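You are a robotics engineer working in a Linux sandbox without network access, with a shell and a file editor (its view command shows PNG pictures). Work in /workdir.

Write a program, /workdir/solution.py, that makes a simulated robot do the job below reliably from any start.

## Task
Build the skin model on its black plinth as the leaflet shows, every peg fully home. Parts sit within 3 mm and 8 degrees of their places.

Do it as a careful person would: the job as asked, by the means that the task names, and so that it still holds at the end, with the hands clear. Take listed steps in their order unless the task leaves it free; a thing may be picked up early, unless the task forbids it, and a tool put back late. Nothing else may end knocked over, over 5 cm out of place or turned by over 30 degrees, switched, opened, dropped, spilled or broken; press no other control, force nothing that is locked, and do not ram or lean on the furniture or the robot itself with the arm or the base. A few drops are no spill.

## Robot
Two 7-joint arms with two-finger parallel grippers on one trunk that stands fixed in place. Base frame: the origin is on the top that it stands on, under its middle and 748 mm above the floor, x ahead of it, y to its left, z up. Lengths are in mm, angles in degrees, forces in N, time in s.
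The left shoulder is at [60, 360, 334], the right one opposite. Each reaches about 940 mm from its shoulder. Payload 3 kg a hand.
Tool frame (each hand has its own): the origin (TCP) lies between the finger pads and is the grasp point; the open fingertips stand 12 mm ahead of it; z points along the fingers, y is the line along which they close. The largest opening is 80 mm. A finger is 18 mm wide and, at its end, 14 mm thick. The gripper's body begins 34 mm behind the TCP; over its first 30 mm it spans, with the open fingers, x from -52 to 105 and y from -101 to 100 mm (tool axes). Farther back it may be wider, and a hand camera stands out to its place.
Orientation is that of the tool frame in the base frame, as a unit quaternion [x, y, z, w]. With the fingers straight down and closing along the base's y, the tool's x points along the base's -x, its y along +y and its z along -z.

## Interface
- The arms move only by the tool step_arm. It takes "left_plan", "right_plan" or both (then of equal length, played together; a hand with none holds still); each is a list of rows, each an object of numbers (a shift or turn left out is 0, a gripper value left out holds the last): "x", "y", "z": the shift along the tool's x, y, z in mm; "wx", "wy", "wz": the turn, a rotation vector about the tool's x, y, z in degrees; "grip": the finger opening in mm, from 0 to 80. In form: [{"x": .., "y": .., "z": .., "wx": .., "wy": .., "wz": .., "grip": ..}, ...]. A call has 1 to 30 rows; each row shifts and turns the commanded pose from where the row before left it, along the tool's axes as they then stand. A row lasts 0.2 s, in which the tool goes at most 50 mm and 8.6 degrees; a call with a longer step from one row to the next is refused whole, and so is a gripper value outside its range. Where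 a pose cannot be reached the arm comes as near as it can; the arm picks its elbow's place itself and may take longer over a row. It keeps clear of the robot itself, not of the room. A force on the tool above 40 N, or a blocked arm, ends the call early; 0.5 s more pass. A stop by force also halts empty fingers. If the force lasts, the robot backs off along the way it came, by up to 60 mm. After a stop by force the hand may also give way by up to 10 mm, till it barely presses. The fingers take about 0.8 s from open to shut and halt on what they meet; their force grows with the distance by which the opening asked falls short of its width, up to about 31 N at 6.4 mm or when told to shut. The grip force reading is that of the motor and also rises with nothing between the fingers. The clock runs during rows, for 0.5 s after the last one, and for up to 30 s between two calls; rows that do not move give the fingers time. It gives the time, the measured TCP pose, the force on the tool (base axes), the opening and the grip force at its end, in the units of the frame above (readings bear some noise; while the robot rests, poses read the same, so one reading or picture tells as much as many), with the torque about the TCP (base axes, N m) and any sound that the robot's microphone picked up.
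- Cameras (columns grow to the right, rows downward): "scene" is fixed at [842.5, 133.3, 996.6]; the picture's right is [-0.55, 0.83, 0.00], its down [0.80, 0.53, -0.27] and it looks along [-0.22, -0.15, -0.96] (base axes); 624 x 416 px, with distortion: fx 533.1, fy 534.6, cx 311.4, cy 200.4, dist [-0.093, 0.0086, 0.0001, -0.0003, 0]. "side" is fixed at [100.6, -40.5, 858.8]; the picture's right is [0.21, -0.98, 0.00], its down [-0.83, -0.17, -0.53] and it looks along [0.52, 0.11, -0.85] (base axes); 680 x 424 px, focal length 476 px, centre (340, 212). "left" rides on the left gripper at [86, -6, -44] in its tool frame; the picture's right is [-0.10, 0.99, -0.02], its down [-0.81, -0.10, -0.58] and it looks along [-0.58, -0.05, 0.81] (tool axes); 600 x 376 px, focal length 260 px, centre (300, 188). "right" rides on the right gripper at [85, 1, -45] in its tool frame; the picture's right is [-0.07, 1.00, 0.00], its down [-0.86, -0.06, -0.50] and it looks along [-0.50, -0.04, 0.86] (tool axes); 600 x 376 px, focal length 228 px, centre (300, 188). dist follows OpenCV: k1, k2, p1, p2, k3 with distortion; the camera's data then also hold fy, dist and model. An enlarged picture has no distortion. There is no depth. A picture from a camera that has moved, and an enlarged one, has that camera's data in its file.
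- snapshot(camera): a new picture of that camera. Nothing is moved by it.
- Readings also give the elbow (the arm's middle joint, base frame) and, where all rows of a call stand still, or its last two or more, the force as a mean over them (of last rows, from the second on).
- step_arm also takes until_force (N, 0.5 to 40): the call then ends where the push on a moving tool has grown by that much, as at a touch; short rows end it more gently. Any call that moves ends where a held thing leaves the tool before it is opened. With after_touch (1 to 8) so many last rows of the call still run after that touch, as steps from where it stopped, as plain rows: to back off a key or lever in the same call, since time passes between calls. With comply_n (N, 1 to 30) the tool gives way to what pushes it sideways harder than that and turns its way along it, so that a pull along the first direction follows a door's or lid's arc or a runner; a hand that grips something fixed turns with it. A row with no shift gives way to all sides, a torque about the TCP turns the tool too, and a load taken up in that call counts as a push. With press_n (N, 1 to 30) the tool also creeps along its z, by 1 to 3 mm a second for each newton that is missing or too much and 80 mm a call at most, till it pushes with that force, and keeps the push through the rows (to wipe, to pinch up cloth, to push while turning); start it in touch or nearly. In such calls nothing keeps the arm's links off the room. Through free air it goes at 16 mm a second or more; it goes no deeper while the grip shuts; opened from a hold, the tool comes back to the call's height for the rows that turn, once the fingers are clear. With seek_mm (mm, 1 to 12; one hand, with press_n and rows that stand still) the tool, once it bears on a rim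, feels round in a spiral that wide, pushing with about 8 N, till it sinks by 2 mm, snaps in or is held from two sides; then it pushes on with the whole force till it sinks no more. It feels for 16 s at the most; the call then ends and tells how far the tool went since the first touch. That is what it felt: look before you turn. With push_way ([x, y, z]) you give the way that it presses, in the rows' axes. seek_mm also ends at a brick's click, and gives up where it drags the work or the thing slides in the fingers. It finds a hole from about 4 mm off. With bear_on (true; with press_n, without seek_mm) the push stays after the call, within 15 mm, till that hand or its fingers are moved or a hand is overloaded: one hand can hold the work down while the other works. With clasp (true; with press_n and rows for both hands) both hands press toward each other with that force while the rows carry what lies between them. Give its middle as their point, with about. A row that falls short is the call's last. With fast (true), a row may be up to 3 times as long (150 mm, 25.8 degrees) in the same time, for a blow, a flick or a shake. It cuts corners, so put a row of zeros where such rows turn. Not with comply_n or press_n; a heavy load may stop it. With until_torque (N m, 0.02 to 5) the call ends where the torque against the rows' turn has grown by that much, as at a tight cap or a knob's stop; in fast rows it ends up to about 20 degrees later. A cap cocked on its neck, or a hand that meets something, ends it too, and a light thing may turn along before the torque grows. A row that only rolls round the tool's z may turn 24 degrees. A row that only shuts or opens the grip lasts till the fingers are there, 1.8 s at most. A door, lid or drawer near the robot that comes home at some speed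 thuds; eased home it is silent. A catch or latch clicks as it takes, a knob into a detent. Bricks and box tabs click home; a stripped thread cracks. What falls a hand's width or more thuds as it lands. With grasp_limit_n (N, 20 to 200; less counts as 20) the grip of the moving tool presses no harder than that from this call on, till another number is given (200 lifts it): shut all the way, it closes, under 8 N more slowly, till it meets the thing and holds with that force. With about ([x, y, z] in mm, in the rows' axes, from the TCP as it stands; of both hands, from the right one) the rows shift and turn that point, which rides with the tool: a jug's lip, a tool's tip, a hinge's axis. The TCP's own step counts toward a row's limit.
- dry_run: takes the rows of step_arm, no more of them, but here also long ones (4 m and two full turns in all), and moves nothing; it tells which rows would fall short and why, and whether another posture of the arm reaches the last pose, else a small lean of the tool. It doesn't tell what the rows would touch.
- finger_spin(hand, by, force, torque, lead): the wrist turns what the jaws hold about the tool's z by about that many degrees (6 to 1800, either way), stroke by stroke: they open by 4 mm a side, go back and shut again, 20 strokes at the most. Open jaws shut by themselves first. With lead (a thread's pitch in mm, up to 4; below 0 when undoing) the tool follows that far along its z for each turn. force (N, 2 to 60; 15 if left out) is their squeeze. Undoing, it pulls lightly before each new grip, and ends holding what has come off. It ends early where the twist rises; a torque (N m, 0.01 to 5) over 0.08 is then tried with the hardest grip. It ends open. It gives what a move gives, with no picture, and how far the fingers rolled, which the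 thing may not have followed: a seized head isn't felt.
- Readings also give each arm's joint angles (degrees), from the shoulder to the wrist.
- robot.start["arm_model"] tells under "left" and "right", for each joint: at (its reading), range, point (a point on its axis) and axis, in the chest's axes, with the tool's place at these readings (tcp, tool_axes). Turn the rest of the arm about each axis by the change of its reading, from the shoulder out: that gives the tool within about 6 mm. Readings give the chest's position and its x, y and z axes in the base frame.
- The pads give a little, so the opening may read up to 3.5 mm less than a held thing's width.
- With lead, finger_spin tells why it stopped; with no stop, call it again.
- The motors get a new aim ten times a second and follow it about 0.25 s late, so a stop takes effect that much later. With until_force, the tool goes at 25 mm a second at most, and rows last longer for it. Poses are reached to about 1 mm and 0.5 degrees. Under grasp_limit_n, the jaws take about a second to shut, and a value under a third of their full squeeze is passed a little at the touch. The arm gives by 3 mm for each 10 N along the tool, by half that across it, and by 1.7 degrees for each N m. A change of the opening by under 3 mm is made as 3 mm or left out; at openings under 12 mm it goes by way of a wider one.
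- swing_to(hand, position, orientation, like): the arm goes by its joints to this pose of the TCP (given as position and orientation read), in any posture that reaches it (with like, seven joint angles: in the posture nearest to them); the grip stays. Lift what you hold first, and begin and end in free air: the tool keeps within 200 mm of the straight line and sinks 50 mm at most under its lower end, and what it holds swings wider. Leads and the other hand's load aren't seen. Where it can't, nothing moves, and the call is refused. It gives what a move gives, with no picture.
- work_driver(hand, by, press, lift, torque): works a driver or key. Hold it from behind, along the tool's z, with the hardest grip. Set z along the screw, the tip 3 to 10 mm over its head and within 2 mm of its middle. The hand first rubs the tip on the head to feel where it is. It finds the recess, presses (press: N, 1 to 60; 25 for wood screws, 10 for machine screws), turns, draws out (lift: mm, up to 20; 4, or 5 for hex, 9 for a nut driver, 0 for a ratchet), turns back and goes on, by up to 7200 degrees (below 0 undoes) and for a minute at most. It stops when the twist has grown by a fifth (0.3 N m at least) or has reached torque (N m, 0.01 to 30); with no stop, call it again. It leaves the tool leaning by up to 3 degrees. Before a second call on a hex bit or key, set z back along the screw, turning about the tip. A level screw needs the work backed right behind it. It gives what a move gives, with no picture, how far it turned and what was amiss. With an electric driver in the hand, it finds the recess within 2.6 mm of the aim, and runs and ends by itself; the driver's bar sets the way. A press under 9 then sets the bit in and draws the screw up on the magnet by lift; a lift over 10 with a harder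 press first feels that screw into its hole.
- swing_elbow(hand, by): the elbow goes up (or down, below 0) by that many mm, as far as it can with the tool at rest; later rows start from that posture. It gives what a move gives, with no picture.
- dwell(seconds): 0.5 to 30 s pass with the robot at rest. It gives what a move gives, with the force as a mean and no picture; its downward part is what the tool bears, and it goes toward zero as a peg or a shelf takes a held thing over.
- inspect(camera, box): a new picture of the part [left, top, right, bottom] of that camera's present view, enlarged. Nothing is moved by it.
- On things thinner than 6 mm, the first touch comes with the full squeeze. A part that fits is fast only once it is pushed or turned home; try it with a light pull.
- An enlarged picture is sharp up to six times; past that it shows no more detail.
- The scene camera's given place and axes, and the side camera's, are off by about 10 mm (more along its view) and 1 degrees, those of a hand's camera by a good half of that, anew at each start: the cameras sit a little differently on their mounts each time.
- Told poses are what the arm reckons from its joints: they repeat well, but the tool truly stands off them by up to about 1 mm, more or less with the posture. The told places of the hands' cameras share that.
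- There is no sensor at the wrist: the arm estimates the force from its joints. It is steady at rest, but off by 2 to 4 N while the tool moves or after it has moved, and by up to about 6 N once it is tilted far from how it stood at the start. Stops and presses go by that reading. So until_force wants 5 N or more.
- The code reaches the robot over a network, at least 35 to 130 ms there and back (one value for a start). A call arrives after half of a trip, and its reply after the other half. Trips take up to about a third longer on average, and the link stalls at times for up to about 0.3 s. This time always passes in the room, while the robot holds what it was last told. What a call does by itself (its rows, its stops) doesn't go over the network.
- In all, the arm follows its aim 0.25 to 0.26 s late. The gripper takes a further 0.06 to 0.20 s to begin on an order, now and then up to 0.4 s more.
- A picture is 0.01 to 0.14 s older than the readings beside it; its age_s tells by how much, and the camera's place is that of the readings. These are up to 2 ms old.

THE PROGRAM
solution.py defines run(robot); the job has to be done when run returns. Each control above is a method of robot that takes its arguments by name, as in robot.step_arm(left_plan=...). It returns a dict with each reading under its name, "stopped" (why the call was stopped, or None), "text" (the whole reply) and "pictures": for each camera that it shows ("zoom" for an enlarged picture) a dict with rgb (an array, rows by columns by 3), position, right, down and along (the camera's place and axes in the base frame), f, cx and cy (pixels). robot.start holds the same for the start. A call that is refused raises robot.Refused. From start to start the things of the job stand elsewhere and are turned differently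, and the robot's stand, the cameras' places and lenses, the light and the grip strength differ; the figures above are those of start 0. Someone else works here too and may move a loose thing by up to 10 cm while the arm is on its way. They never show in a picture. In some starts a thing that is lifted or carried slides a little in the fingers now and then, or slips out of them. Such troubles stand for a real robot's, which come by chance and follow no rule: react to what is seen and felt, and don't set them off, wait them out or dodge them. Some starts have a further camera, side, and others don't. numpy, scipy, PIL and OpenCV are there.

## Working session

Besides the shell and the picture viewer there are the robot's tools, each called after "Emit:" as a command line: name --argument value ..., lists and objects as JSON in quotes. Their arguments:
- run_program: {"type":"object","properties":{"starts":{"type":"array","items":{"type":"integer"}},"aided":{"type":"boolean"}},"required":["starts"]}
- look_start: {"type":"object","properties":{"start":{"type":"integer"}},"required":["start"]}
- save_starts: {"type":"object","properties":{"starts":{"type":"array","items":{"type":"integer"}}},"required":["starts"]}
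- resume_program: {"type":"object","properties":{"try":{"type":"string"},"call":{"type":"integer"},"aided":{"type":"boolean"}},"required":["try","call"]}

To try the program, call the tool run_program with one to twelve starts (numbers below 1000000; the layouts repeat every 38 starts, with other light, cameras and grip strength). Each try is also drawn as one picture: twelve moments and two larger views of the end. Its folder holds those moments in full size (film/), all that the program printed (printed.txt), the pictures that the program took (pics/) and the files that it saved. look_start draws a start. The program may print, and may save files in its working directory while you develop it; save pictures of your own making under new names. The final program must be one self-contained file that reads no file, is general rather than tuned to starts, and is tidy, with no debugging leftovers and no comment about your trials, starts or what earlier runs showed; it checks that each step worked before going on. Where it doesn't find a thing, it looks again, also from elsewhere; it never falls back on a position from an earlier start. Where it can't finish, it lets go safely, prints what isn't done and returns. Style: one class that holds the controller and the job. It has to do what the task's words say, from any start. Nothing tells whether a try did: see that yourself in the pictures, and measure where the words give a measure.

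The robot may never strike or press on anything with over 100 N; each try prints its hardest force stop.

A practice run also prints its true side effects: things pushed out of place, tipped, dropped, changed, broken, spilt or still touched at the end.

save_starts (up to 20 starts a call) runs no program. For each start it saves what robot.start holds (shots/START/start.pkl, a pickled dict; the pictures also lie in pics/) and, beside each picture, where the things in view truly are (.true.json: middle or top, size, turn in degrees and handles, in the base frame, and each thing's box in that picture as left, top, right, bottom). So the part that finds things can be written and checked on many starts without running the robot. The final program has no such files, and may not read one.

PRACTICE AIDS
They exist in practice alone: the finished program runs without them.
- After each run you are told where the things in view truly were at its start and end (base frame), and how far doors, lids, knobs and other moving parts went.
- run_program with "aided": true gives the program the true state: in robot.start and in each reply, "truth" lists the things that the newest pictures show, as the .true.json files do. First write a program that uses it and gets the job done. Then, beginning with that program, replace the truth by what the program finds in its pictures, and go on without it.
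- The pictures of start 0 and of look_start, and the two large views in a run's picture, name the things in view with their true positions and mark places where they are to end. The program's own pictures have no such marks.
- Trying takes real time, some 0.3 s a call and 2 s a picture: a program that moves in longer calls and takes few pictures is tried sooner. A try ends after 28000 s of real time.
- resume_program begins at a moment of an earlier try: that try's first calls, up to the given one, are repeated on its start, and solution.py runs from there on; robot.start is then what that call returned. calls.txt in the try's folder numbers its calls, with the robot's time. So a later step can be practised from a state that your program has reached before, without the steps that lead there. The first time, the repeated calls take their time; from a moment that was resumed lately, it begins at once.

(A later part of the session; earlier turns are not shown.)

```bash
cd /workdir; cat d.sh; ./d.sh 033_start8008 | cut -c1-170 | head -120
```

```text
#!/bin/bash
grep -v "detect.*cred 0.[6-9]" runs/$1/dbg.txt | sed -E 's/stopped in row ([0-9]+) \([a-z]+ hand\): /r\1 /; s/the force on the tool changed by as much as[a-z ]*/touch /; s/ +/ /g; s/\[ /[/g; s/ \]/]/g; s/-0\.([] ])/0\1/g; s/([0-9])\.([] ])/\1\2/g; s/([-[ ])0\./\1./g; s/unbuilt .(.[a-z]*.).*/next \1/; s/^ ?[0-9]+ [0-9]+ //' | cut -c1-140
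#0 survey
#16 surveyed; missing [] next 'fat'
#16 PLAN epidermis->table l c2.8 x0 z16 p12 o44/44 [450.6 -8.7 18.2]
#17 close [.2 0 -.1 .6 .2 -.1] .91
#19 close [0 -.2 0 -.1 0 0] .93
#20 grasp 27.6 27.8 ev .48 43
#20 stop left r12 touch [551.2 397.2 14.6] [-.5 -.5 .7]
#21 close [-3.2 -.9 -.4 0 -.5 0] .92
#21 PUSH horny left [341.9 20.4 12.9] [-.4 0 -.9] [2.4 38.9 0]
#23 stop left r4 touch [342.4 20.1 13.9] [.3 -.7 .7]
#23 survey
#39 still epidermis False .85
#39 surveyed; missing [] next 'fat'
#39 PLAN oil->table l c2.6 x0 z15 p12 o41/41 [355.5 274.2 5.8]
#40 close [-.6 .1 .1 -.4 -.6 -.1] .66
#42 close [.1 -.4 -.6 0 -.5 -.1] .72
#43 grasp 24.1 24.8 ev .65 100
#43 stop left r10 touch [472.3 359.1 13] [.6 -.3 -.3]
#44 close [-.6 .6 .2 .1 .1 -.2] .86
#44 PUSH horny left [332 58.9 13.4] [-.4 .1 -.9] [4.8 26.6 0]
#46 stop left r5 touch [332.4 59.1 13.9] [-.1 -.6 -.2]
#46 survey
#62 surveyed; missing [] next 'fat'
#62 PLAN fat->plinth r c0.1 x0 z21 p0 o74/74 [528.1 -352 23.9]
#63 close [.6 .5 .3 .8 -.1 0] .85
#65 close [-.3 -.5 .5 -.7 .1 0] .95
#66 grasp 57.6 57.6 ev .94 123
#66 watch [762.7 109.5 161.7] gap 57.6
#68 meas [-.8 -.9 -.6 .1 -.2 0] seat [-1.2 -1.7 31.3 .4 0 -.2] .98 pl [0 0 0]
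#70 meas [.1 .1 .1 0 .1 -.1] seat [.2 .4 14 -.1 .3 .3] .97 pl [0 0 0]
#70 stop right r9 touch [544 -21.9 46.3] [-1.5 .4 -.2]
#72 meas [0 -.4 .1 .1 .1 -.1] seat [.3 -.7 .9 -.1 0 .1] .98 pl [0 0 0]
#74 meas [-.2 .4 -.1 .1 0 0] seat [.1 -.3 .8 0 0 0] .88 pl [0 0 0]
#74 PLAN vein->fat l c1.5 x0 z64 p0 o23/23 [542.6 163 41.6]
#75 close [-.3 -.3 -.1 -.1 -.3 .9] .76
#77 close [0 0 -.1 -.1 .4 0] .80
#78 grasp 6.5 6.9 ev .72 121
#78 watch [747.8 -182.3 259.7] gap 6.5
#80 meas [-.2 -.7 -.6 0 -.2 -.6] seat [.3 .7 29.4 0 0 -.1] .87 pl [1 .6 0]
#82 meas [-.1 .2 0 .4 -.1 -.2] seat [0 .3 17.6 .3 -.1 -.4] .80 pl [-.1 -.1 -.1]
#82 stop left r11 touch [554.6 -69.5 104.5] [-1.3 -.9 1.1]
#84 meas [.5 .3 -.2 .2 -.1 .1] seat [.2 .4 0 .1 -.1 .4] .79 pl [-.8 -.3 -.1]
#86 meas [-1.1 -1.4 -.4 -.4 .4 .3] seat [-.6 -.5 -.4 -.4 .3 .8] .81 pl [.4 .4 -.1]
#86 PLAN artery->fat l c2.0 x0 z64 p12 o23/23 [542.9 221.2 42]
#87 close [-.4 .4 -.1 -.1 .5 -.5] .66
#89 close [.1 -.2 -.4 -.1 .2 -.2] .64
#90 grasp 6.5 6.9 ev .72 151
#90 watch [772 -249.3 188.3] gap 6.5
#92 meas [-.2 -.2 -.7 -.6 -.6 -.8] seat [0 -.3 28.4 -.5 -.8 -.6] .80 pl [-.3 -.1 0]
#94 meas [.1 -.2 -.3 -.3 .1 -.2] seat [-.2 .1 18.2 -.1 .4 -.3] .82 pl [-.1 0 0]
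#94 stop left r12 touch [550.2 -118 104.1] [.5 -.3 -.1]
#96 meas [-.1 -.5 .2 -.3 .1 .1] seat [-.5 -.4 0 -.5 .1 .2] .72 pl [-.2 -.2 .2]
#98 meas [.3 .6 -.7 .6 -.1 .2] seat [-.3 .2 -.7 .2 0 .3] .76 pl [-.1 0 .1]
#98 PLAN nerve->fat l c0.3 x0 z45 p0 o32/32 [489.9 206.6 36.8]
#99 close [-1 .2 .1 .2 1 -.1] .76
#101 close [.3 -.1 -1.4 .2 0 -.1] .87
#102 grasp 15.4 16.4 ev .87 84
#102 watch [496.9 -175.9 214.5] gap 15.4
#104 meas [-.7 1.2 -.6 -.9 -.1 0] seat [.1 -.7 30.4 -.7 -.2 0] .79 pl [1.9 -.7 .1]
#106 meas [-.3 -.2 .6 .4 .6 -.1] seat [.2 -.4 18.1 0 .9 -.1] .83 pl [.1 -.1 0]
#106 stop left r11 touch [565.9 72.9 85.4] [-.7 -.8 .5]
#108 meas [-.4 -.1 -.1 -.1 .6 -.1] seat [-.3 .2 .2 .1 .6 0] .81 pl [-.2 0 -.1]
#110 meas [-.1 .2 .1 0 -.5 0] seat [-.3 .2 .3 .1 0 0] .81 pl [.2 0 0]
#110 PLAN sweat->fat l c0.1 x0 z71 p0 o22/22 [568.4 184.8 48.8]
#111 close [-.2 .1 .1 .2 -.1 -.2] .79
#113 close [-.1 -.1 -1 0 .3 .4] .80
#114 grasp 5.8 6.0 ev .80 133
#114 watch [432.1 -191.3 189.5] gap 5.8
#116 meas [-.2 1.9 -.3 .2 .4 0] seat [-.1 2.4 29.8 .1 .2 .1] .73 pl [-.5 -.1 -.1]
#118 meas [-.2 -.1 .2 0 .1 -.3] seat [-.8 -.2 17.4 .1 .3 -.2] .76 pl [0 0 0]
#118 stop left r11 touch [562 31.1 111.3] [-.5 .9 .5]
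#120 meas [-.4 0 .1 -.2 -.1 .1] seat [-.1 .2 .3 -.2 0 .2] .74 pl [0 0 .1]
#122 meas [-.1 .2 -.2 .4 .2 0] seat [-.1 .3 .1 .2 .1 .2] .79 pl [0 -.1 0]
#122 PLAN follicle->fat l c0.9 x0 z67 p0 o28/28 [420.5 321.8 37.5]
#123 close [-.6 -.6 .1 0 .6 .1] .85
#125 close [-.3 .1 .3 0 .2 0] .80
#126 grasp 11.8 11.9 ev .67 110
#126 watch [739.9 -197.9 214.9] gap 11.8
#128 meas [-.4 -1.1 -.7 -.2 -.8 -.2] seat [-.7 .9 29.1 -.1 -.9 -.2] .83 pl [-.1 1.5 -.1]
#130 meas [-.1 .1 -.4 .1 .2 -.2] seat [-.6 .2 17.7 .1 .3 .1] .80 pl [0 .2 0]
#130 stop left r12 touch [558.9 -16.9 108.3] [-.4 -.2 1]
#132 meas [-.3 .1 -.4 .3 .7 0] seat [0 .5 -.4 .2 .8 .2] .72 pl [.1 -.1 0]
#134 meas [-.6 -.2 2.1 0 -.1 .4] seat [-.7 .3 1.7 .2 .7 .5] .72 pl [-.1 .1 0]
#134 PUSH horny left [318.6 151.4 13.5] [-.4 .1 -.9] [14.7 -2.8 0]
#136 stop left r5 touch [319.4 151.4 14.1] [0 -.4 .7]
#136 survey
#152 SHIFT [.2 1.7]
#152 still artery True .48
#152 surveyed; missing [] next 'oil'
#152 PLAN oil->follicle l c0.7 x0 z15 p0 o41/41 [472.9 359.3 6.1]
#153 close [-.5 -.4 .1 .1 -.5 .7] .71
#155 close [.4 0 -1.3 .1 0 1] .80
#156 grasp 23.7 24.8 ev .75 113
#156 watch [738.4 -201.3 247.8] gap 23.7
#158 meas [-1.4 -.3 0 .4 -1.9 -.2] seat [.6 .4 47.4 .3 -1.8 -.1] .77 pl [1.5 1 -.1]
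#160 meas [-.5 -.2 -.1 -.2 1.2 0] seat [-.7 -.1 36.9 0 1.1 0] .81 pl [.2 .1 0]
#160 stop left r5 touch [558.8 -17.6 132.6] [-.1 -.8 1]
#162 meas [.6 -.3 .6 .3 1.6 0] seat [1.5 .2 30.6 .1 2 0] .86 pl [.4 .1 0]
#164 meas [.4 0 .3 -.4 -.7 0] seat [1 0 43.5 -.3 1 0] .86 pl [-.1 0 0]
#165 watch [488.2 -265 216.1] gap 23.6
#167 meas [-.8 .8 -.6 .1 .2 0] seat [-.9 .2 34.7 -.1 .5 -.1] .77 pl [-.5 -1.1 .1]
#167 FEEL
#167 stop left r4 touch [559 -17 132.4] [.5 -.1 .8]
#167 stop left r4 touch [560.1 -17.4 132.3] [-1.8 -.1 .6]
#167 stop left r4 touch [557.8 -16.6 132.3] [0 .1 -.1]
#167 stop left r4 touch [558.9 -17.8 132.3] [.1 .9 0]
#167 felt None
#167 stop left r19 touch [559.3 -16.7 102.6] [.1 .2 1]
#169 meas [.8 .3 1.1 -.1 .5 .1] seat [.4 .3 1.6 0 .7 0] .76 pl [-.4 -.4 0]
#171 meas [-.5 .1 -.3 .2 -.8 0] seat [-.1 .4 1.4 .1 .9 0] .74 pl [-.8 0 0]
#171 PLAN hair->follicle l c0.4 x0 z71 p0 o21/21 [431.6 185.7 54.5]
#172 close [.4 0 0 0 0 0] .89
#174 close [.3 .2 -.3 0 -.1 0] .88
#175 grasp 5.1 5.0 ev .92 38
#175 watch [557.3 -272.2 271.9] gap 5.1
#177 meas [-1.5 0 .2 0 .9 0] seat [-3 -2.5 48.4 .8 .8 .2] .93 pl [.4 .1 .1]
#179 meas [0 0 -.5 .1 -.2 0] seat [.7 1.1 34.8 .2 -.4 -.4] .94 pl [0 0 0]
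#179 stop left r21 touch [557.2 -16.9 159.7] [.1 -.6 .4]
#181 meas [.2 .1 -.4 .2 -.1 -.3] seat [.9 .4 -.4 -.1 -.7 -.7] .53 pl [-.1 0 0]
#183 meas [-.5 -.1 .3 .1 -.2 0] seat [.7 .1 -.2 .1 -.4 -.7] .87 pl [-.1 .1 0]
```

View /workdir/runs/033_start8008/film.png

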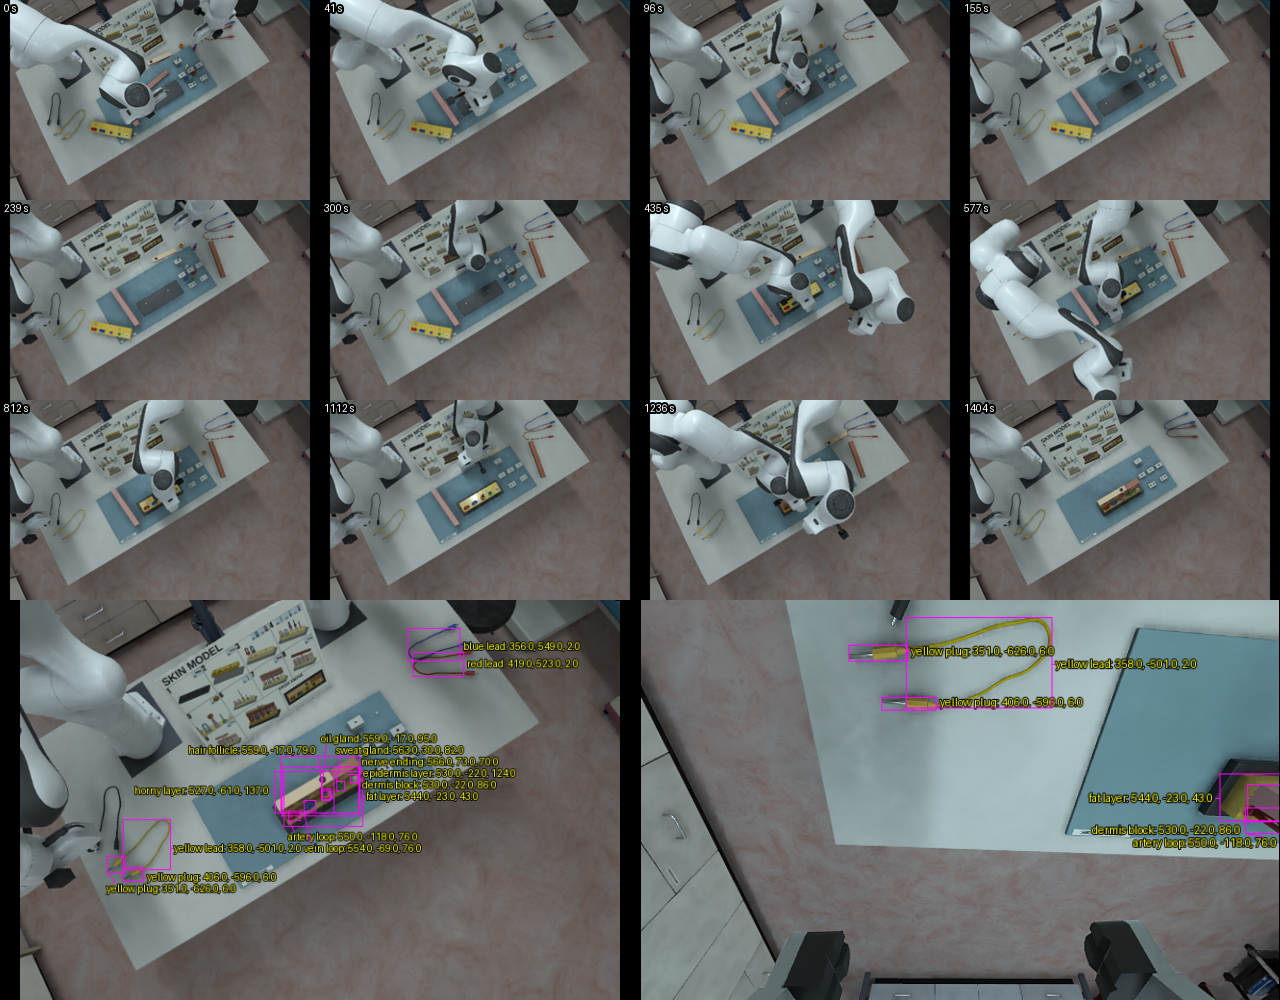

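```bash
cd /workdir; for r in 7007 8008 9009 12345 23456; do echo == $r; ./d.sh 033_start$r | grep -E "PLAN|PUSH|FEEL|TROUBLE|Look|slip|SHIFT|still|end|felt|missing \[.[a-z]" | cut -c1-110; done
```

```text
== 7007
#16 PLAN epidermis->table l c5.8 x-9 z27 p0 o23/23 [378.5 36.7 10.7]
#21 PLAN horny->table r c0.9 x0 z13 p0 o42/42 [450.4 19.5 7.4]
#26 PLAN fat->plinth r c2.3 x0 z22 p0 o69/69 [483.2 -335.3 13.7]
#38 PLAN vein->fat l c0.3 x0 z59 p0 o22/22 [618 237.2 31.5]
#50 PLAN artery->fat l c0.6 x-0 z59 p0 o22/22 [540.3 205.3 32]
#62 PLAN nerve->fat l c0.2 x-0 z42 p0 o31/31 [452.2 147.7 27.5]
#74 PLAN sweat->fat l c0.1 x0 z66 p0 o22/22 [678.4 97.6 30.8]
#86 PLAN follicle->fat l c0.2 x-0 z63 p0 o27/27 [519 372.2 27.9]
#98 PLAN oil->follicle l c6.6 x-0 z20 p25 o31/39 [369 290.4 -1.1]
#113 FEEL
#113 felt None
#117 PLAN hair->follicle l c0.3 x0 z66 p0 o21/21 [434.3 188.3 44.4]
#129 PLAN dermis->fat l c5.2 x-17 z53 p12 o42/42 [491.1 -227 30.8]
#141 PLAN epidermis->dermis l c4.0 x-33 z18 p0 o42/42 [618.6 438.3 2.9]
#153 PLAN horny->epidermis r c2.8 x-0 z16 p12 o42/42 [492.1 -419.1 -.9]
#181 SHIFT [.2 1]
#181 still follicle True .40
#181 still hair True .49
#181 end 485 MB 214 cpu
== 8008
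#16 PLAN epidermis->table l c2.8 x0 z16 p12 o44/44 [450.6 -8.7 18.2]
#21 PUSH horny left [341.9 20.4 12.9] [-.4 0 -.9] [2.4 38.9 0]
#39 still epidermis False .85
#39 PLAN oil->table l c2.6 x0 z15 p12 o41/41 [355.5 274.2 5.8]
#44 PUSH horny left [332 58.9 13.4] [-.4 .1 -.9] [4.8 26.6 0]
#62 PLAN fat->plinth r c0.1 x0 z21 p0 o74/74 [528.1 -352 23.9]
#74 PLAN vein->fat l c1.5 x0 z64 p0 o23/23 [542.6 163 41.6]
#86 PLAN artery->fat l c2.0 x0 z64 p12 o23/23 [542.9 221.2 42]
#98 PLAN nerve->fat l c0.3 x0 z45 p0 o32/32 [489.9 206.6 36.8]
#110 PLAN sweat->fat l c0.1 x0 z71 p0 o22/22 [568.4 184.8 48.8]
#122 PLAN follicle->fat l c0.9 x0 z67 p0 o28/28 [420.5 321.8 37.5]
#134 PUSH horny left [318.6 151.4 13.5] [-.4 .1 -.9] [14.7 -2.8 0]
#152 SHIFT [.2 1.7]
#152 still artery True .48
#152 PLAN oil->follicle l c0.7 x0 z15 p0 o41/41 [472.9 359.3 6.1]
#167 FEEL
#167 felt None
#171 PLAN hair->follicle l c0.4 x0 z71 p0 o21/21 [431.6 185.7 54.5]
#183 PUSH horny left [348.9 81.5 11.3] [0 0 -1] [17.6 202.2 0]
#201 still artery True .45
#201 still follicle True .44
#201 still oil True .48
#201 PLAN dermis->fat r c4.4 x-18 z58 p12 o44/44 [477.2 -210.8 40.3]
#213 PLAN epidermis->dermis l c3.5 x-36 z16 p0 o44/44 [552.1 397.4 10.8]
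#225 PLAN horny->epidermis l c2.7 x-0 z17 p12 o44/44 [374.2 378.5 7.2]
#253 still vein True .49
#253 still oil True .43
#253 end 557 MB 647 cpu
== 9009
#16 PLAN epidermis->table l c5.3 x-10 z29 p0 o24/24 [345.2 -4.6 13.6]
#21 PLAN horny->table l c3.3 x-0 z17 p12 o44/44 [408.4 15.6 10.7]
#26 PLAN fat->plinth r c0.6 x0 z21 p0 o73/73 [426.8 -337.5 19.1]
#38 PLAN vein->fat l c0.5 x0 z63 p0 o23/23 [626.5 292 36.6]
#50 PLAN artery->fat l c5.1 x-0 z56 p25 o43/35 [652 141.6 28.3]
#62 PLAN nerve->fat l c0.1 x-0 z44 p0 o32/32 [620.1 213.5 32.1]
#74 PLAN sweat->fat l c0.0 x0 z71 p0 o22/22 [626.5 139.6 43.3]
#86 PLAN follicle->fat l c0.2 x0 z67 p0 o28/28 [465.5 245.4 40.8]
#98 PLAN oil->follicle l c3.6 x-0 z15 p25 o41/41 [354.6 325.8 5.5]
#102 SETBACK the oil gland slipped out of the fingers [460 142 93] [400 -540 330]
#118 SHIFT [.1 1.9]
#118 still nerve True .41
#118 PLAN oil->follicle l c2.8 x-0 z15 p0 o41/41 [436 167.1 9.9]
#133 FEEL
#133 felt None
#137 PLAN hair->follicle l c0.5 x-0 z71 p0 o21/21 [413.3 201 49.6]
#149 PLAN dermis->fat r c5.2 x35 z57 p12 o44/44 [523.5 -189.6 35.4]
#161 PLAN epidermis->dermis l c3.5 x-35 z16 p0 o44/44 [502.2 394 5.7]
#165 SETBACK the epidermis layer slipped out of the fingers [471 147 151] [401 -540 330]
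#181 still nerve True .43
#181 still sweat True .46
#181 still follicle True .48
#181 still oil True .27
#181 PLAN epidermis->dermis l c4.7 x-36 z19 p0 o44/44 [451.1 227.4 24.2]
#193 PLAN horny->epidermis l c4.3 x-0 z17 p12 o44/44 [317.2 477 4.5]
#221 SHIFT [.3 .8]
#221 still vein True .49
#221 still artery True .50
#221 still nerve True .40
#221 still sweat True .46
#221 still follicle True .46
#221 still oil True .34
#221 end 563 MB 307 cpu
== 12345
#16 PLAN dermis->table r c0.2 x0 z57 p0 o44/44 [472.3 -302.9 39.5]
#21 PLAN horny->table r c7.7 x-69 z17 p25 o44/44 [440.1 -108.2 14.3]
#26 PLAN fat->plinth r c3.4 x-0 z30 p0 o73/73 [506 -365.5 24.4]
#38 PLAN vein->fat r c0.8 x0 z63 p0 o23/23 [403.5 202.6 40.6]
#50 PLAN artery->fat r c0.5 x0 z63 p0 o23/23 [681.1 84.5 32.7]
#62 PLAN nerve->fat l c0.0 x0 z44 p0 o32/32 [668.4 124.6 27.8]
#74 PLAN sweat->fat l c0.6 x0 z71 p0 o22/22 [430.1 150.6 47.3]
#86 PLAN follicle->fat r c0.2 x0 z67 p0 o28/28 [458 23.6 44.4]
#98 PLAN oil->follicle l c0.9 x0 z15 p0 o41/41 [624.5 280.9 5.5]
#110 PLAN hair->follicle r c0.4 x-0 z71 p0 o21/21 [426.2 110.4 54.2]
#122 PLAN dermis->fat r c4.1 x-18 z57 p12 o44/44 [493.9 -472.8 31.7]
#134 PLAN epidermis->dermis r c5.2 x-18 z19 p12 o44/44 [388.7 46.5 17.4]
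#149 FEEL
#149 felt None
#153 PLAN horny->epidermis r c3.3 x-0 z17 p25 o44/44 [313.2 -459.4 6.7]
#181 still follicle True .44
#181 still oil True .42
#181 end 485 MB 249 cpu
== 23456
#16 PLAN epidermis->table r c7.3 x-9 z28 p12 o23/23 [302.1 245 2.9]
#21 PLAN horny->table l c3.4 x-0 z16 p25 o42/42 [435.3 133.5 7]
#25 SETBACK the horny layer slipped out of the fingers [470 290 91] [400 -540 330]
#41 PUSH horny left [463.1 171.6 26.3] [0 0 -1] [-41.8 157.6 0]
#59 PUSH horny left [451.7 208.4 18.1] [0 0 -1] [-25.9 94.5 0]
#77 PLAN fat->plinth r c2.8 x0 z22 p0 o62/70 [534.4 -222.7 16.1]
#89 PLAN vein->fat l c0.1 x-0 z59 p0 o22/22 [574.4 380.5 31.2]
#101 PLAN artery->fat l c0.1 x0 z59 p0 o22/22 [589.1 222 31.3]
#105 SETBACK the artery loop slipped out of the fingers [590 38 111] [400 -540 330]
#121 SHIFT [.1 1]
#121 PLAN dermis->table r c1.1 x0 z54 p0 o42/42 [499.7 -119.5 30.6]
#126 PLAN artery->fat r c9.3 x-13 z58 p45 o14/22 [605.3 13.5 12.6]
#138 PLAN nerve->fat l c0.1 x0 z42 p0 o31/31 [479 313 26.7]
#150 PLAN sweat->fat l c0.1 x0 z66 p0 o22/22 [649.4 146.3 30.7]
#162 PLAN follicle->fat l c0.5 x0 z63 p0 o27/27 [429.6 462.8 27.8]
#174 PLAN oil->follicle l c2.4 x0 z14 p0 o39/39 [335.5 470.6 -1.8]
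#186 PLAN hair->follicle l c1.1 x-0 z66 p0 o21/21 [392.3 256.2 43.8]
#198 PLAN dermis->fat r c6.0 x33 z57 p12 o42/42 [394.5 -279.7 23.1]
#210 PLAN epidermis->dermis r c4.7 x-17 z18 p25 o42/42 [538.8 -295.4 3]
#222 PLAN horny->epidermis l c1.7 x-0 z16 p0 o42/42 [402.9 388.3 5.8]
#250 SHIFT [.3 1]
#250 end 565 MB 352 cpu
```

```bash
cd /workdir; cat src/10_geometry.py src/20_arm.py src/35_parts.py
```

```text
"""Builds the skin model on its plinth, in the order that the leaflet gives.

The hand cameras are calibrated on the board.  Every part is found by its colour and outline and
located by fitting its shape to the edges in several pictures.  One hand sets each part while the
other watches.  Lengths are in mm, angles in degrees, poses are 4 x 4 matrices in the base frame.
"""
import contextlib
import itertools
from types import SimpleNamespace as Record

import cv2
import numpy as np
from numpy.linalg import inv as inverse
from scipy import ndimage
from scipy.spatial import ConvexHull
from scipy.spatial.transform import Rotation


# ---------------------------------------------------------------- poses

def frame(position=(0, 0, 0), rotation=np.eye(3)):
    pose = np.eye(4)
    pose[:3, :3], pose[:3, 3] = rotation, position
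    return pose


def turn(axis, degrees):
    axis = np.eye(3)['xyz'.index(axis)] if isinstance(axis, str) else axis
    return frame(rotation=cv2.Rodrigues(axis * np.radians(degrees))[0])


def apply(pose, points):
    return np.asarray(points, float) @ pose[:3, :3].T + pose[:3, 3]


def raised(pose, height):
    return frame((0, 0, height)) @ pose


def unit(vectors):
    return vectors / np.maximum(np.linalg.norm(vectors, axis=-1, keepdims=True), 1e-9)


def rotation_between(a, b):
    """The rotation vector (base axes, radians) that turns pose a into pose b."""
    return Rotation.from_matrix(b[..., :3, :3] @ np.swapaxes(a[..., :3, :3], -1, -2)).as_rotvec()


def separation(a, b):
    """Distance and angle between two poses."""
    return np.linalg.norm(a[:3, 3] - b[:3, 3]), np.degrees(np.linalg.norm(rotation_between(a, b)))


def nudged(pose, step, pivot):
    """The pose shifted by step[:3] and turned about the pivot by the rotation vector step[3:]."""
    rotation = cv2.Rodrigues(np.array(step[3:], float))[0]
    return frame(pivot + step[:3] - rotation @ pivot, rotation) @ pose


def squared(pose, middle, up=(0, 0, 1)):
    """The pose turned about the point `middle` of its own until one of its axes lies along `up`."""
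    local = up @ pose[:3, :3]
    axis = np.eye(3)[abs(local).argmax()] * np.sign(local)
    return pose @ frame(middle, Rotation.align_vectors([local], [axis])[0].as_matrix()) @ frame(-middle)


def fingers_down(yaw, pitch=0):
    return turn('z', yaw) @ turn('y', 180 + pitch)


def between(a, b, pace, long_way=False):
    """Poses after a, up to b, at most `pace` mm and 7 degrees apart.  They turn about the vertical
    either way round, and lean over by the shortest way."""
    _, _, z, w = Rotation.from_rotvec(rotation_between(a, b)).as_quat()
    yaw = np.degrees(2 * np.arctan2(z, w))
    yaw -= np.copysign(360, yaw) * long_way
    shift, lean = b[:3, 3] - a[:3, 3], rotation_between(a, turn('z', -yaw) @ b)
    count = int(max(np.linalg.norm(shift) / pace, np.hypot(yaw, np.degrees(np.linalg.norm(lean))) / 7)) + 1
    return [frame(a[:3, 3] + shift * t, (turn('z', yaw * t) @ turn(lean, np.degrees(t)) @ a)[:3, :3])
            for t in np.arange(1, count + 1) / count]


# ---------------------------------------------------------------- shapes

def box(x, y, z):
    return np.array(list(itertools.product(x, y, z)), float)


def slab(length, width, height, x=0, y=0):
    return box((x - length / 2, x + length / 2), (y - width / 2, y + width / 2), (0, height))


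def circle(x, y, z, radius, count=20):
    angle = np.arange(count) * 2 * np.pi / count
    return np.c_[x + radius * np.cos(angle), y + radius * np.sin(angle), np.full(count, z)]


def lathe(*profile, x=0, y=0):
    """A convex solid of revolution, from (height, radius) pairs."""
    return np.vstack([circle(x, y, z, radius) for z, radius in profile])


def stud(x, y, z):
    return lathe((z - 1, 3.9), (z + 6.3, 3.9), (z + 8, 2.7), x=x, y=y)


def peg(x=0):
    return lathe((0, 2.7), (1.6, 3.85), (13, 3.85), x=x)


def vessel_loop():
    rings = [apply(frame((0, 0, 57.2)) @ turn('y', -a), circle(10, 0, 0, 3.5)) for a in range(0, 181, 30)]
    bar = [lathe((12, 0.6), (12.45, 1.35), (13.2, 1.8), (16.8, 1.8), (17.55, 1.35), (18, 0.6), x=x, y=y)
           for x in (-14.2, 14.2) for y in (-4.2, 4.2)]
    return ([peg(-10), peg(10), np.vstack(bar)] + [lathe((17, 3.5), (57.2, 3.5), x=x) for x in (-10, 10)]
            + [np.vstack(pair) for pair in zip(rings, rings[1:])])


def depth_outside(shape, points):
    """How far the points (in the shape's own frame) lie outside it, at the least."""
    heights = points @ shape.planes[:, :3].T + shape.planes[:, 3]
    return np.maximum.reduceat(heights, shape.starts, axis=-1).min(-1)


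def solid(pieces, spacing, holes=()):
    """A shape made of convex pieces.  Each row of `edges` is a point on an edge, the edge's
    direction and the normals of the two faces that meet there; hole mouths count as edges."""
    planes, edges = [], []
    for corners in pieces:
        hull = ConvexHull(corners)
        planes.append(np.unique(hull.equations.round(5), axis=0))
        for i, neighbours in enumerate(hull.neighbors):
            for k, j in enumerate(neighbours):
                left, right = hull.equations[i, :3], hull.equations[j, :3]
                if j > i and left @ right < 0.9999:
                    a, b = corners[np.delete(hull.simplices[i], k)]
                    count = max(1, round(np.linalg.norm(b - a) / spacing))
                    points = a + np.outer((np.arange(count) + 0.5) / count, b - a)
                    edges.append(np.c_[points, np.tile(np.r_[unit(b - a), left, right], (count, 1))])
    for hole in holes:
        rim, up = circle(*hole), np.array([0, 0, 1 if hole[2] else -1])
        edges.append(np.c_[rim, unit(np.cross(up, rim - hole[:3])), np.tile(up, (len(rim), 2))])
    edges, corners = np.vstack(edges).reshape(-1, 4, 3), np.vstack(pieces)
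    low, high = corners.min(0), corners.max(0)
    shape = Record(edges=edges, planes=np.vstack(planes), low=low, high=high, size=high - low,
                   starts=np.cumsum([0] + [len(p) for p in planes[:-1]]), middle=(low + high) / 2,
                   radius=np.linalg.norm(high - low) / 2, corners=corners[ConvexHull(corners).vertices])
    points, _, left, right = edges.transpose(1, 0, 2)
    seam = np.minimum(*(depth_outside(shape, points + side * (left - right)) for side in (0.3, -0.3))) < -0.1
    shape.edges, skin = edges[~seam], np.vstack([corners, points])
    shape.skin = skin[np.unique((skin / 3).round(), axis=0, return_index=True)[1]]
    cloud = np.random.default_rng(0).uniform(low - 7, high + 7, (12000, 3))
    depth = np.concatenate([depth_outside(shape, some) for some in np.split(cloud, 12)])
    shape.inner, shape.halo = cloud[abs(depth + 3.2) < 2][:90], cloud[abs(depth - 5.5) < 1.5][:90]
    return shape


def scaled(shape, scale):
    copy = Record(**{key: value * scale for key, value in vars(shape).items()})
    copy.starts, copy.planes = shape.starts, shape.planes * [1, 1, 1, scale]
    copy.edges = shape.edges * [[scale], [1], [1], [1]]
    return copy


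def height_range(bodies):
    """The lowest and the highest point of a list of (shape, pose)."""
    heights = np.concatenate([apply(pose, shape.corners)[:, 2] for shape, pose in bodies])
    return heights.min(), heights.max()


def clearance(these, those, enough=30):
    """The least distance between two lists of (shape, pose); it is not followed beyond `enough`."""
    def balls(bodies):
        return np.reshape([[*apply(pose, shape.middle), shape.radius] for shape, pose in bodies], (-1, 4))

    least, a, b = enough, balls(these)[:, None], balls(those)
    gaps = np.linalg.norm((a - b)[..., :3], axis=2) - (a + b)[..., 3]
    for i, j in np.argwhere(gaps < enough):
        for (shape, pose), (other, place) in (these[i], those[j]), (those[j], these[i]):
            points = apply(inverse(pose) @ place, other.skin)
            points = points[(abs(points - shape.middle) < shape.size / 2 + max(least, 0)).all(1)]
            if len(points):
                least = min(least, depth_outside(shape, points).min())
    return least


def crossing(shape, points, rays, margin):
    """How far along the rays from the points each piece of the shape, grown by the margin, begins and ends."""
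    slopes = rays @ shape.planes[:, :3].T + 1e-12
    hits = (margin - shape.planes[:, 3] - points @ shape.planes[:, :3].T) / slopes
    return (np.maximum.reduceat(np.where(slopes < 0, hits, 0), shape.starts, axis=1),
            np.minimum.reduceat(np.where(slopes > 0, hits, np.inf), shape.starts, axis=1))


def screened(shape, pose, points, eye, margin):
    """Which of the points the shape, grown by the margin, hides from the eye."""
    hidden = np.zeros(len(points), bool)
    points, eye = apply(inverse(pose), points), apply(inverse(pose), eye)
    rays, lengths = unit(eye - points), np.linalg.norm(eye - points, axis=1) - 30
    sides = (np.array([shape.low - 2 - margin, shape.high + 2 + margin])[:, None] - points) / (rays + 1e-12)
    near = np.maximum(sides.min(0).max(1), 0) < np.minimum(sides.max(0).min(1), lengths)
    if near.any():
        enter, leave = crossing(shape, points[near], rays[near], margin)
        hidden[near] = (enter < np.minimum(leave, lengths[near, None])).any(1)
    return hidden


# The kit at its nominal size.  x runs along the model, its front is at -y, z is up from each foot.
PLINTH_PLACE = np.array([0, -40, 0])    # on the board, as are the holders
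HOLDERS = [(180, 10, 14), (240, 10, 14), (300, 10, 14), (200, -70, 14), (280, -70, 14), (200, 90, 36)]
NERVE_OUTLINE = np.array([(17, 3), (23, 3), (29.5, 3), (32, 4.7), (35.5, 6.5), (39.5, 7.8), (43.5, 8.3), (48, 7.9),
                          (53, 6.3), (56.5, 4.3), (59, 1.5)])
SHAPES = {
    'board': solid([slab(660, 300, -8)], 12),
    'holders': solid([slab(44, 26, z, x, y) for x, y, z in HOLDERS] + [lathe((0, 5), (6, 5), (7, 4), x=280, y=90)], 5,
                     [(x, 10, 14, 4.3) for x in (180, 240, 300)] + [(200, 90, 36, 3.2)]
                     + [(x, -70, 14, 4.3) for x in (190, 210, 270, 290)]),
    'plinth': solid([slab(270, 90, 18), stud(-85, 12, 18), stud(60, 12, 18)], 6),
    'fat': solid([slab(240, 58, 28), stud(-90, 15, 28), stud(50, 15, 28)], 4,
                 [(x, -14, 28, 4.2) for x in (-105, -85, -55, -35, 8, 55, 98)] + [(x, 12, 0, 4.2) for x in (-85, 60)]),
    'dermis': solid([slab(240, 28, 60), stud(-60, 0, 60), stud(95, 0, 60)], 4, [(x, 0, 0, 4.2) for x in (-90, 50)]),
    'epidermis': solid([slab(240, 28, 16), stud(-100, 0, 16), stud(-10, 0, 16)], 4,
                       [(x, 0, 0, 4.2) for x in (-60, 95)]),
    'horny': solid([slab(160, 28, 12), lathe((11, 9), (14.5, 9), (16.3, 5.5), (17, 1), x=55)], 4,
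                   [(x, 0, 0, 4.2) for x in (-60, 30)]),
    'vein': solid(vessel_loop(), 2),
    'nerve': solid([peg(), lathe((12, 7), (15, 7)), lathe((14, 3), (31, 3)), lathe(*NERVE_OUTLINE[2:])], 2),
    'sweat': solid([peg(), lathe((12, 7), (15, 7)), lathe((14, 3), (83.8, 3)),
                    lathe((16, 5.5), (20, 8.3), (25, 10), (29, 10.2), (34, 9), (38, 7.3), (40, 5))], 2),
    'follicle': solid([peg(), lathe((12, 6), (17, 10), (20, 10.9), (24, 11.4), (35, 8.4)), lathe((34, 8.4), (48, 8.3)),
                       lathe((47, 6), (77, 6), (78, 5.2))], 2, [(0, 0, 78, 3.9)]),
    'oil': solid([lathe((0, 11.7), (1, 12.5), (13, 12.5), (14, 11.7))], 2, [(0, 0, 14, 6.4)]),
    'hair': solid([lathe((0, 1.5), (1.5, 2.5), (80, 2.5), (95, 1.2))], 2),
}
SHAPES['artery'] = SHAPES['vein']
LEAFLET = solid([np.vstack([box((-195, 0), (-220, 220), (0,)), box((-195, -150), (-220, 220), (266,))])], 8)
TABLE = solid([slab(3000, 3000, -60)], 3000)


# ---------------------------------------------------------------- the robot's build

HANDS = ('left', 'right')
OTHER = {'left': 'right', 'right': 'left'}
SIDE = {'left': 1, 'right': -1}

# In the tool frame: body, box on its back, camera and its stalk, flange, last link and its button.
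PALM = solid([np.vstack([box((-20, 20), (-103, 103), (-34,)), box((-24, 24), (-103, 103), (-110,)),
                         box((-32, 32), (-25, 25), (-94, -110))]),
              box((-53, -20), (-18, 18), (-43, -82)),
              np.array([(x, y, z) for x, z in ((68, -58), (97, -41), (116, -68), (88, -90)) for y in (-22, 22)]),
              np.vstack([box((25,), (-12, 12), (-84, -102)), box((85,), (-12, 12), (-62, -82))]),
              circle(0, 0, 0, 47, 10).repeat(2, 0) + [(0, 0, -108), (0, 0, -175)] * 10,
              box((-30, 30), (-100, 100), (-110, -155))], 15)
FINGER = solid([np.vstack([box((-9, 9), (0, 14.5), (-7, 9)), box((-6.5, 6.5), (0, 14.5), (12,))]),
                np.vstack([box((-9, 9), (7, 15.5), (-4,)), box((-10.5, 10.5), (11, 26.5), (-21, -34))])], 6)
FOREARM, WRIST = slice(-10, None), slice(-7, None)      # stretches of what limb() gives
KNUCKLE = solid([np.vstack([circle(0, 0, z, radius, 8)
                            for z, radius in ((-66, 30), (-28, 70), (28, 70), (66, 30))])], 25)
HUB = scaled(KNUCKLE, 0.64)


def gripper(tool, gap):
    """The gripper as (shape, pose) pairs."""
    return [(PALM, tool)] + [(FINGER, tool @ turn('z', a) @ frame((0, gap / 2, 0))) for a in (0, 180)]


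def read_arm(model, chest):
    axes = unit(np.array(model['axis'], float) @ chest[:3, :3].T)
    cross = np.array([np.cross(np.eye(3), axis) for axis in axes])
    limits = np.array(model['range'], float)
    return Record(at=np.array(model['at'], float), axes=axes, points=apply(chest, model['point']), cross=cross,
                  low=limits[:, 0], high=limits[:, 1],
                  tool=chest @ frame(model['tcp'], Rotation.from_matrix(np.array(model['tool_axes']).T).as_matrix()))


def forward(arm, joints):
    """For rows of joint angles: the tool's poses, and each joint's axis and a point on it."""
    angles = np.radians(np.atleast_2d(joints) - arm.at)[:, :, None, None]
    links = np.tile(np.eye(4), (len(angles), 7, 1, 1))
    links[..., :3, :3] += np.sin(angles) * arm.cross + (1 - np.cos(angles)) * (arm.cross @ arm.cross)
    links[..., :3, 3] = arm.points - np.einsum('njab,jb->nja', links[..., :3, :3], arm.points)
    for j in range(1, 7):
        links[:, j] = links[:, j - 1] @ links[:, j]
    return (links[:, 6] @ arm.tool, np.einsum('njab,jb->nja', links[..., :3, :3], arm.axes),
            np.einsum('njab,jb->nja', links[..., :3, :3], arm.points) + links[..., :3, 3])


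def reach(arm, poses, joints, rounds=40, ease=0.25):
    """Joint angles for the poses, searched from the given ones, and how many degrees they keep
    from the limits (-1 where the pose isn't reached).  `ease` draws the elbow up."""
    poses, joints = np.array(poses), np.array(joints, float)
    for step in range(rounds + 1):
        tools, axes, points = forward(arm, joints)
        error = np.c_[(poses[:, :3, 3] - tools[:, :3, 3]) / 300, rotation_between(tools, poses)]
        if step == rounds:
            break
        columns = np.concatenate([np.cross(axes, tools[:, None, :3, 3] - points) / 300, axes], 2)
        wish = np.clip(joints, arm.low + 25, arm.high - 25) - joints * [1, 1, 1.5, 1, 1.1, 1, 1]
        wish = np.radians(wish) * ease * (step < rounds - 6)
        rest = error - np.einsum('nja,nj->na', columns, wish)
        gram = np.swapaxes(columns, 1, 2) @ columns + 0.002 * np.eye(6)
        change = np.degrees(wish + (columns @ np.linalg.solve(gram, rest[..., None]))[..., 0])
        joints += change / np.maximum(1, np.abs(change).max(1, keepdims=True) / 20)
        joints = np.clip(joints, arm.low, arm.high)
    margin = np.minimum(joints - arm.low, arm.high - joints).min(1)
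    margin = np.min([margin, joints[:, 3] - 32, 125 - abs(joints[:, 4])], 0)    # no stretched elbow, no flipped wrist
    return joints, np.where(np.abs(error).max(1) < 0.003, margin, -1)


def postures(arm, tools):
    """The easiest elbow-up joint angles for each tool pose, and their margins."""
    tools = np.array(tools)
    x, y, _ = (tools[:, :3, 3] - arm.points[0]).T
    bearings = np.degrees(np.arctan2(y, x)) * arm.axes[0, 2]
    seeds = [(bearing, 15, 0, 110, 0, 55, roll) for bearing in bearings for roll in (-150, -45, 60)]
    joints, margins = reach(arm, tools.repeat(3, axis=0), seeds, 30)
    best = margins.reshape(-1, 3).argmax(1) + 3 * np.arange(len(tools))
    return joints[best], margins[best]


def follow(arm, joints, poses):
    """Yields the joint angles and their margin as the arm goes through the poses."""
    for pose in poses:
        (joints,), (margin,) = reach(arm, [pose], [joints], 10)
        yield joints, margin


def limb(arm, joints):
    """The arm from its foot to its hand as a string of (shape, pose) beads."""
    (tool,), (axes,), ((shoulder, _, _, elbow, wrist, _, last),) = forward(arm, joints)
    bulge = -78 * np.sign(shoulder[1]) * axes[5]
    places = [*np.linspace(shoulder * (1, 1, 0), shoulder, 4), *np.linspace(shoulder, elbow, 5)[1:-1],
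              *np.linspace(elbow, wrist, 7), last - 106 * tool[:3, 2]]
    hubs = [(HUB, frame(place + bulge)) for place in (places[-4], wrist)]
    return [(KNUCKLE, frame(place)) for place in places] + hubs


# ---------------------------------------------------------------- what the leaflet shows

# Each part has a seat on its host, into which it sinks by `entry`.  `twins` are the turns that leave
# it the same, `flips` those that nearly do, `rests` the ways it can lie and `spares` the holders that
# take it.  A hold is the fingers' turn about the part, their place along and up it, and its width there.
UPRIGHT = np.eye(4)


def layer(title, host, seat, height, width, hold, by_stud=()):
    places = (0, -18, 18, -36, 36, -50, 50) + (-70, 70) * (height < 20)
    return Record(title=title, host=host, seat=seat, entry=8, height=height, round=False, twins=[UPRIGHT],
                  flips=[UPRIGHT] + [turn(axis, 180) for axis in 'xyz'], rests=[UPRIGHT, turn('x', 90)], spares=[],
                  holds=[(roll, x, hold, width) for x in places for roll in (0, 180)] + list(by_stud))


def vessel(title, x):
    return Record(title=title, host='fat', seat=(x, -14, 16), entry=12, height=71, round=False,
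                  twins=[UPRIGHT, turn('z', 180)], flips=[UPRIGHT, turn('x', 180)], spares=HOLDERS[3:5],
                  rests=[UPRIGHT, turn('x', 93), turn('y', 93)], holds=[(0, 0, 64, 7), (90, 0, 54, 27)])


def spindle(title, host, seat, entry, height, hold, width, spares, flips=()):
    return Record(title=title, host=host, seat=seat, entry=entry, height=height, round=True,
                  twins=[turn('z', angle) for angle in range(0, 360, 15)], flips=[UPRIGHT, *flips],
                  rests=[UPRIGHT, turn('x', 92)], spares=spares, holds=[(0, 0, hold, width)])


PARTS = {
    'fat': layer('fat layer', 'plinth', (0, 0, 18), 28, 58, 21),
    'vein': vessel('vein loop', -45),
    'artery': vessel('artery loop', -95),
    'nerve': spindle('nerve ending', 'fat', (98, -14, 16), 12, 59, 45, 16.5, HOLDERS[:3]),
    'sweat': spindle('sweat gland', 'fat', (55, -14, 16), 12, 84, 72, 6, HOLDERS[:3]),
    'follicle': spindle('hair follicle', 'fat', (8, -14, 16), 12, 78, 68, 12, HOLDERS[:3], [turn('x', 180)]),
    'oil': spindle('oil gland', 'follicle', (0, 0, 48), 30, 14, 15, 25, [],
                   [turn(axis, angle) for axis in 'xy' for angle in (90, -90)]),
    'hair': spindle('hair shaft', 'follicle', (0, 0, 48), 30, 95, 72, 5, HOLDERS[5:],
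                    [frame((0, 0, z)) @ turn('x', angle) for z in range(-30, 31, 10) for angle in (0, 180)]),
    'dermis': layer('dermis block', 'fat', (0, 15, 28), 60, 28, 58),
    'epidermis': layer('epidermis layer', 'dermis', (0, 0, 60), 16, 28, 16,
                       [(roll, -10, 29.5, 7.8) for roll in range(0, 360, 15)]),
    'horny': layer('horny layer', 'epidermis', (-40, 0, 16), 12, 28, 14.5),
}
LAYERS = ('fat', 'dermis', 'epidermis', 'horny')
SEARCH_ORDER = ('dermis', 'fat', 'epidermis', 'horny', 'vein', 'artery', 'sweat', 'follicle', 'oil', 'hair', 'nerve')
```

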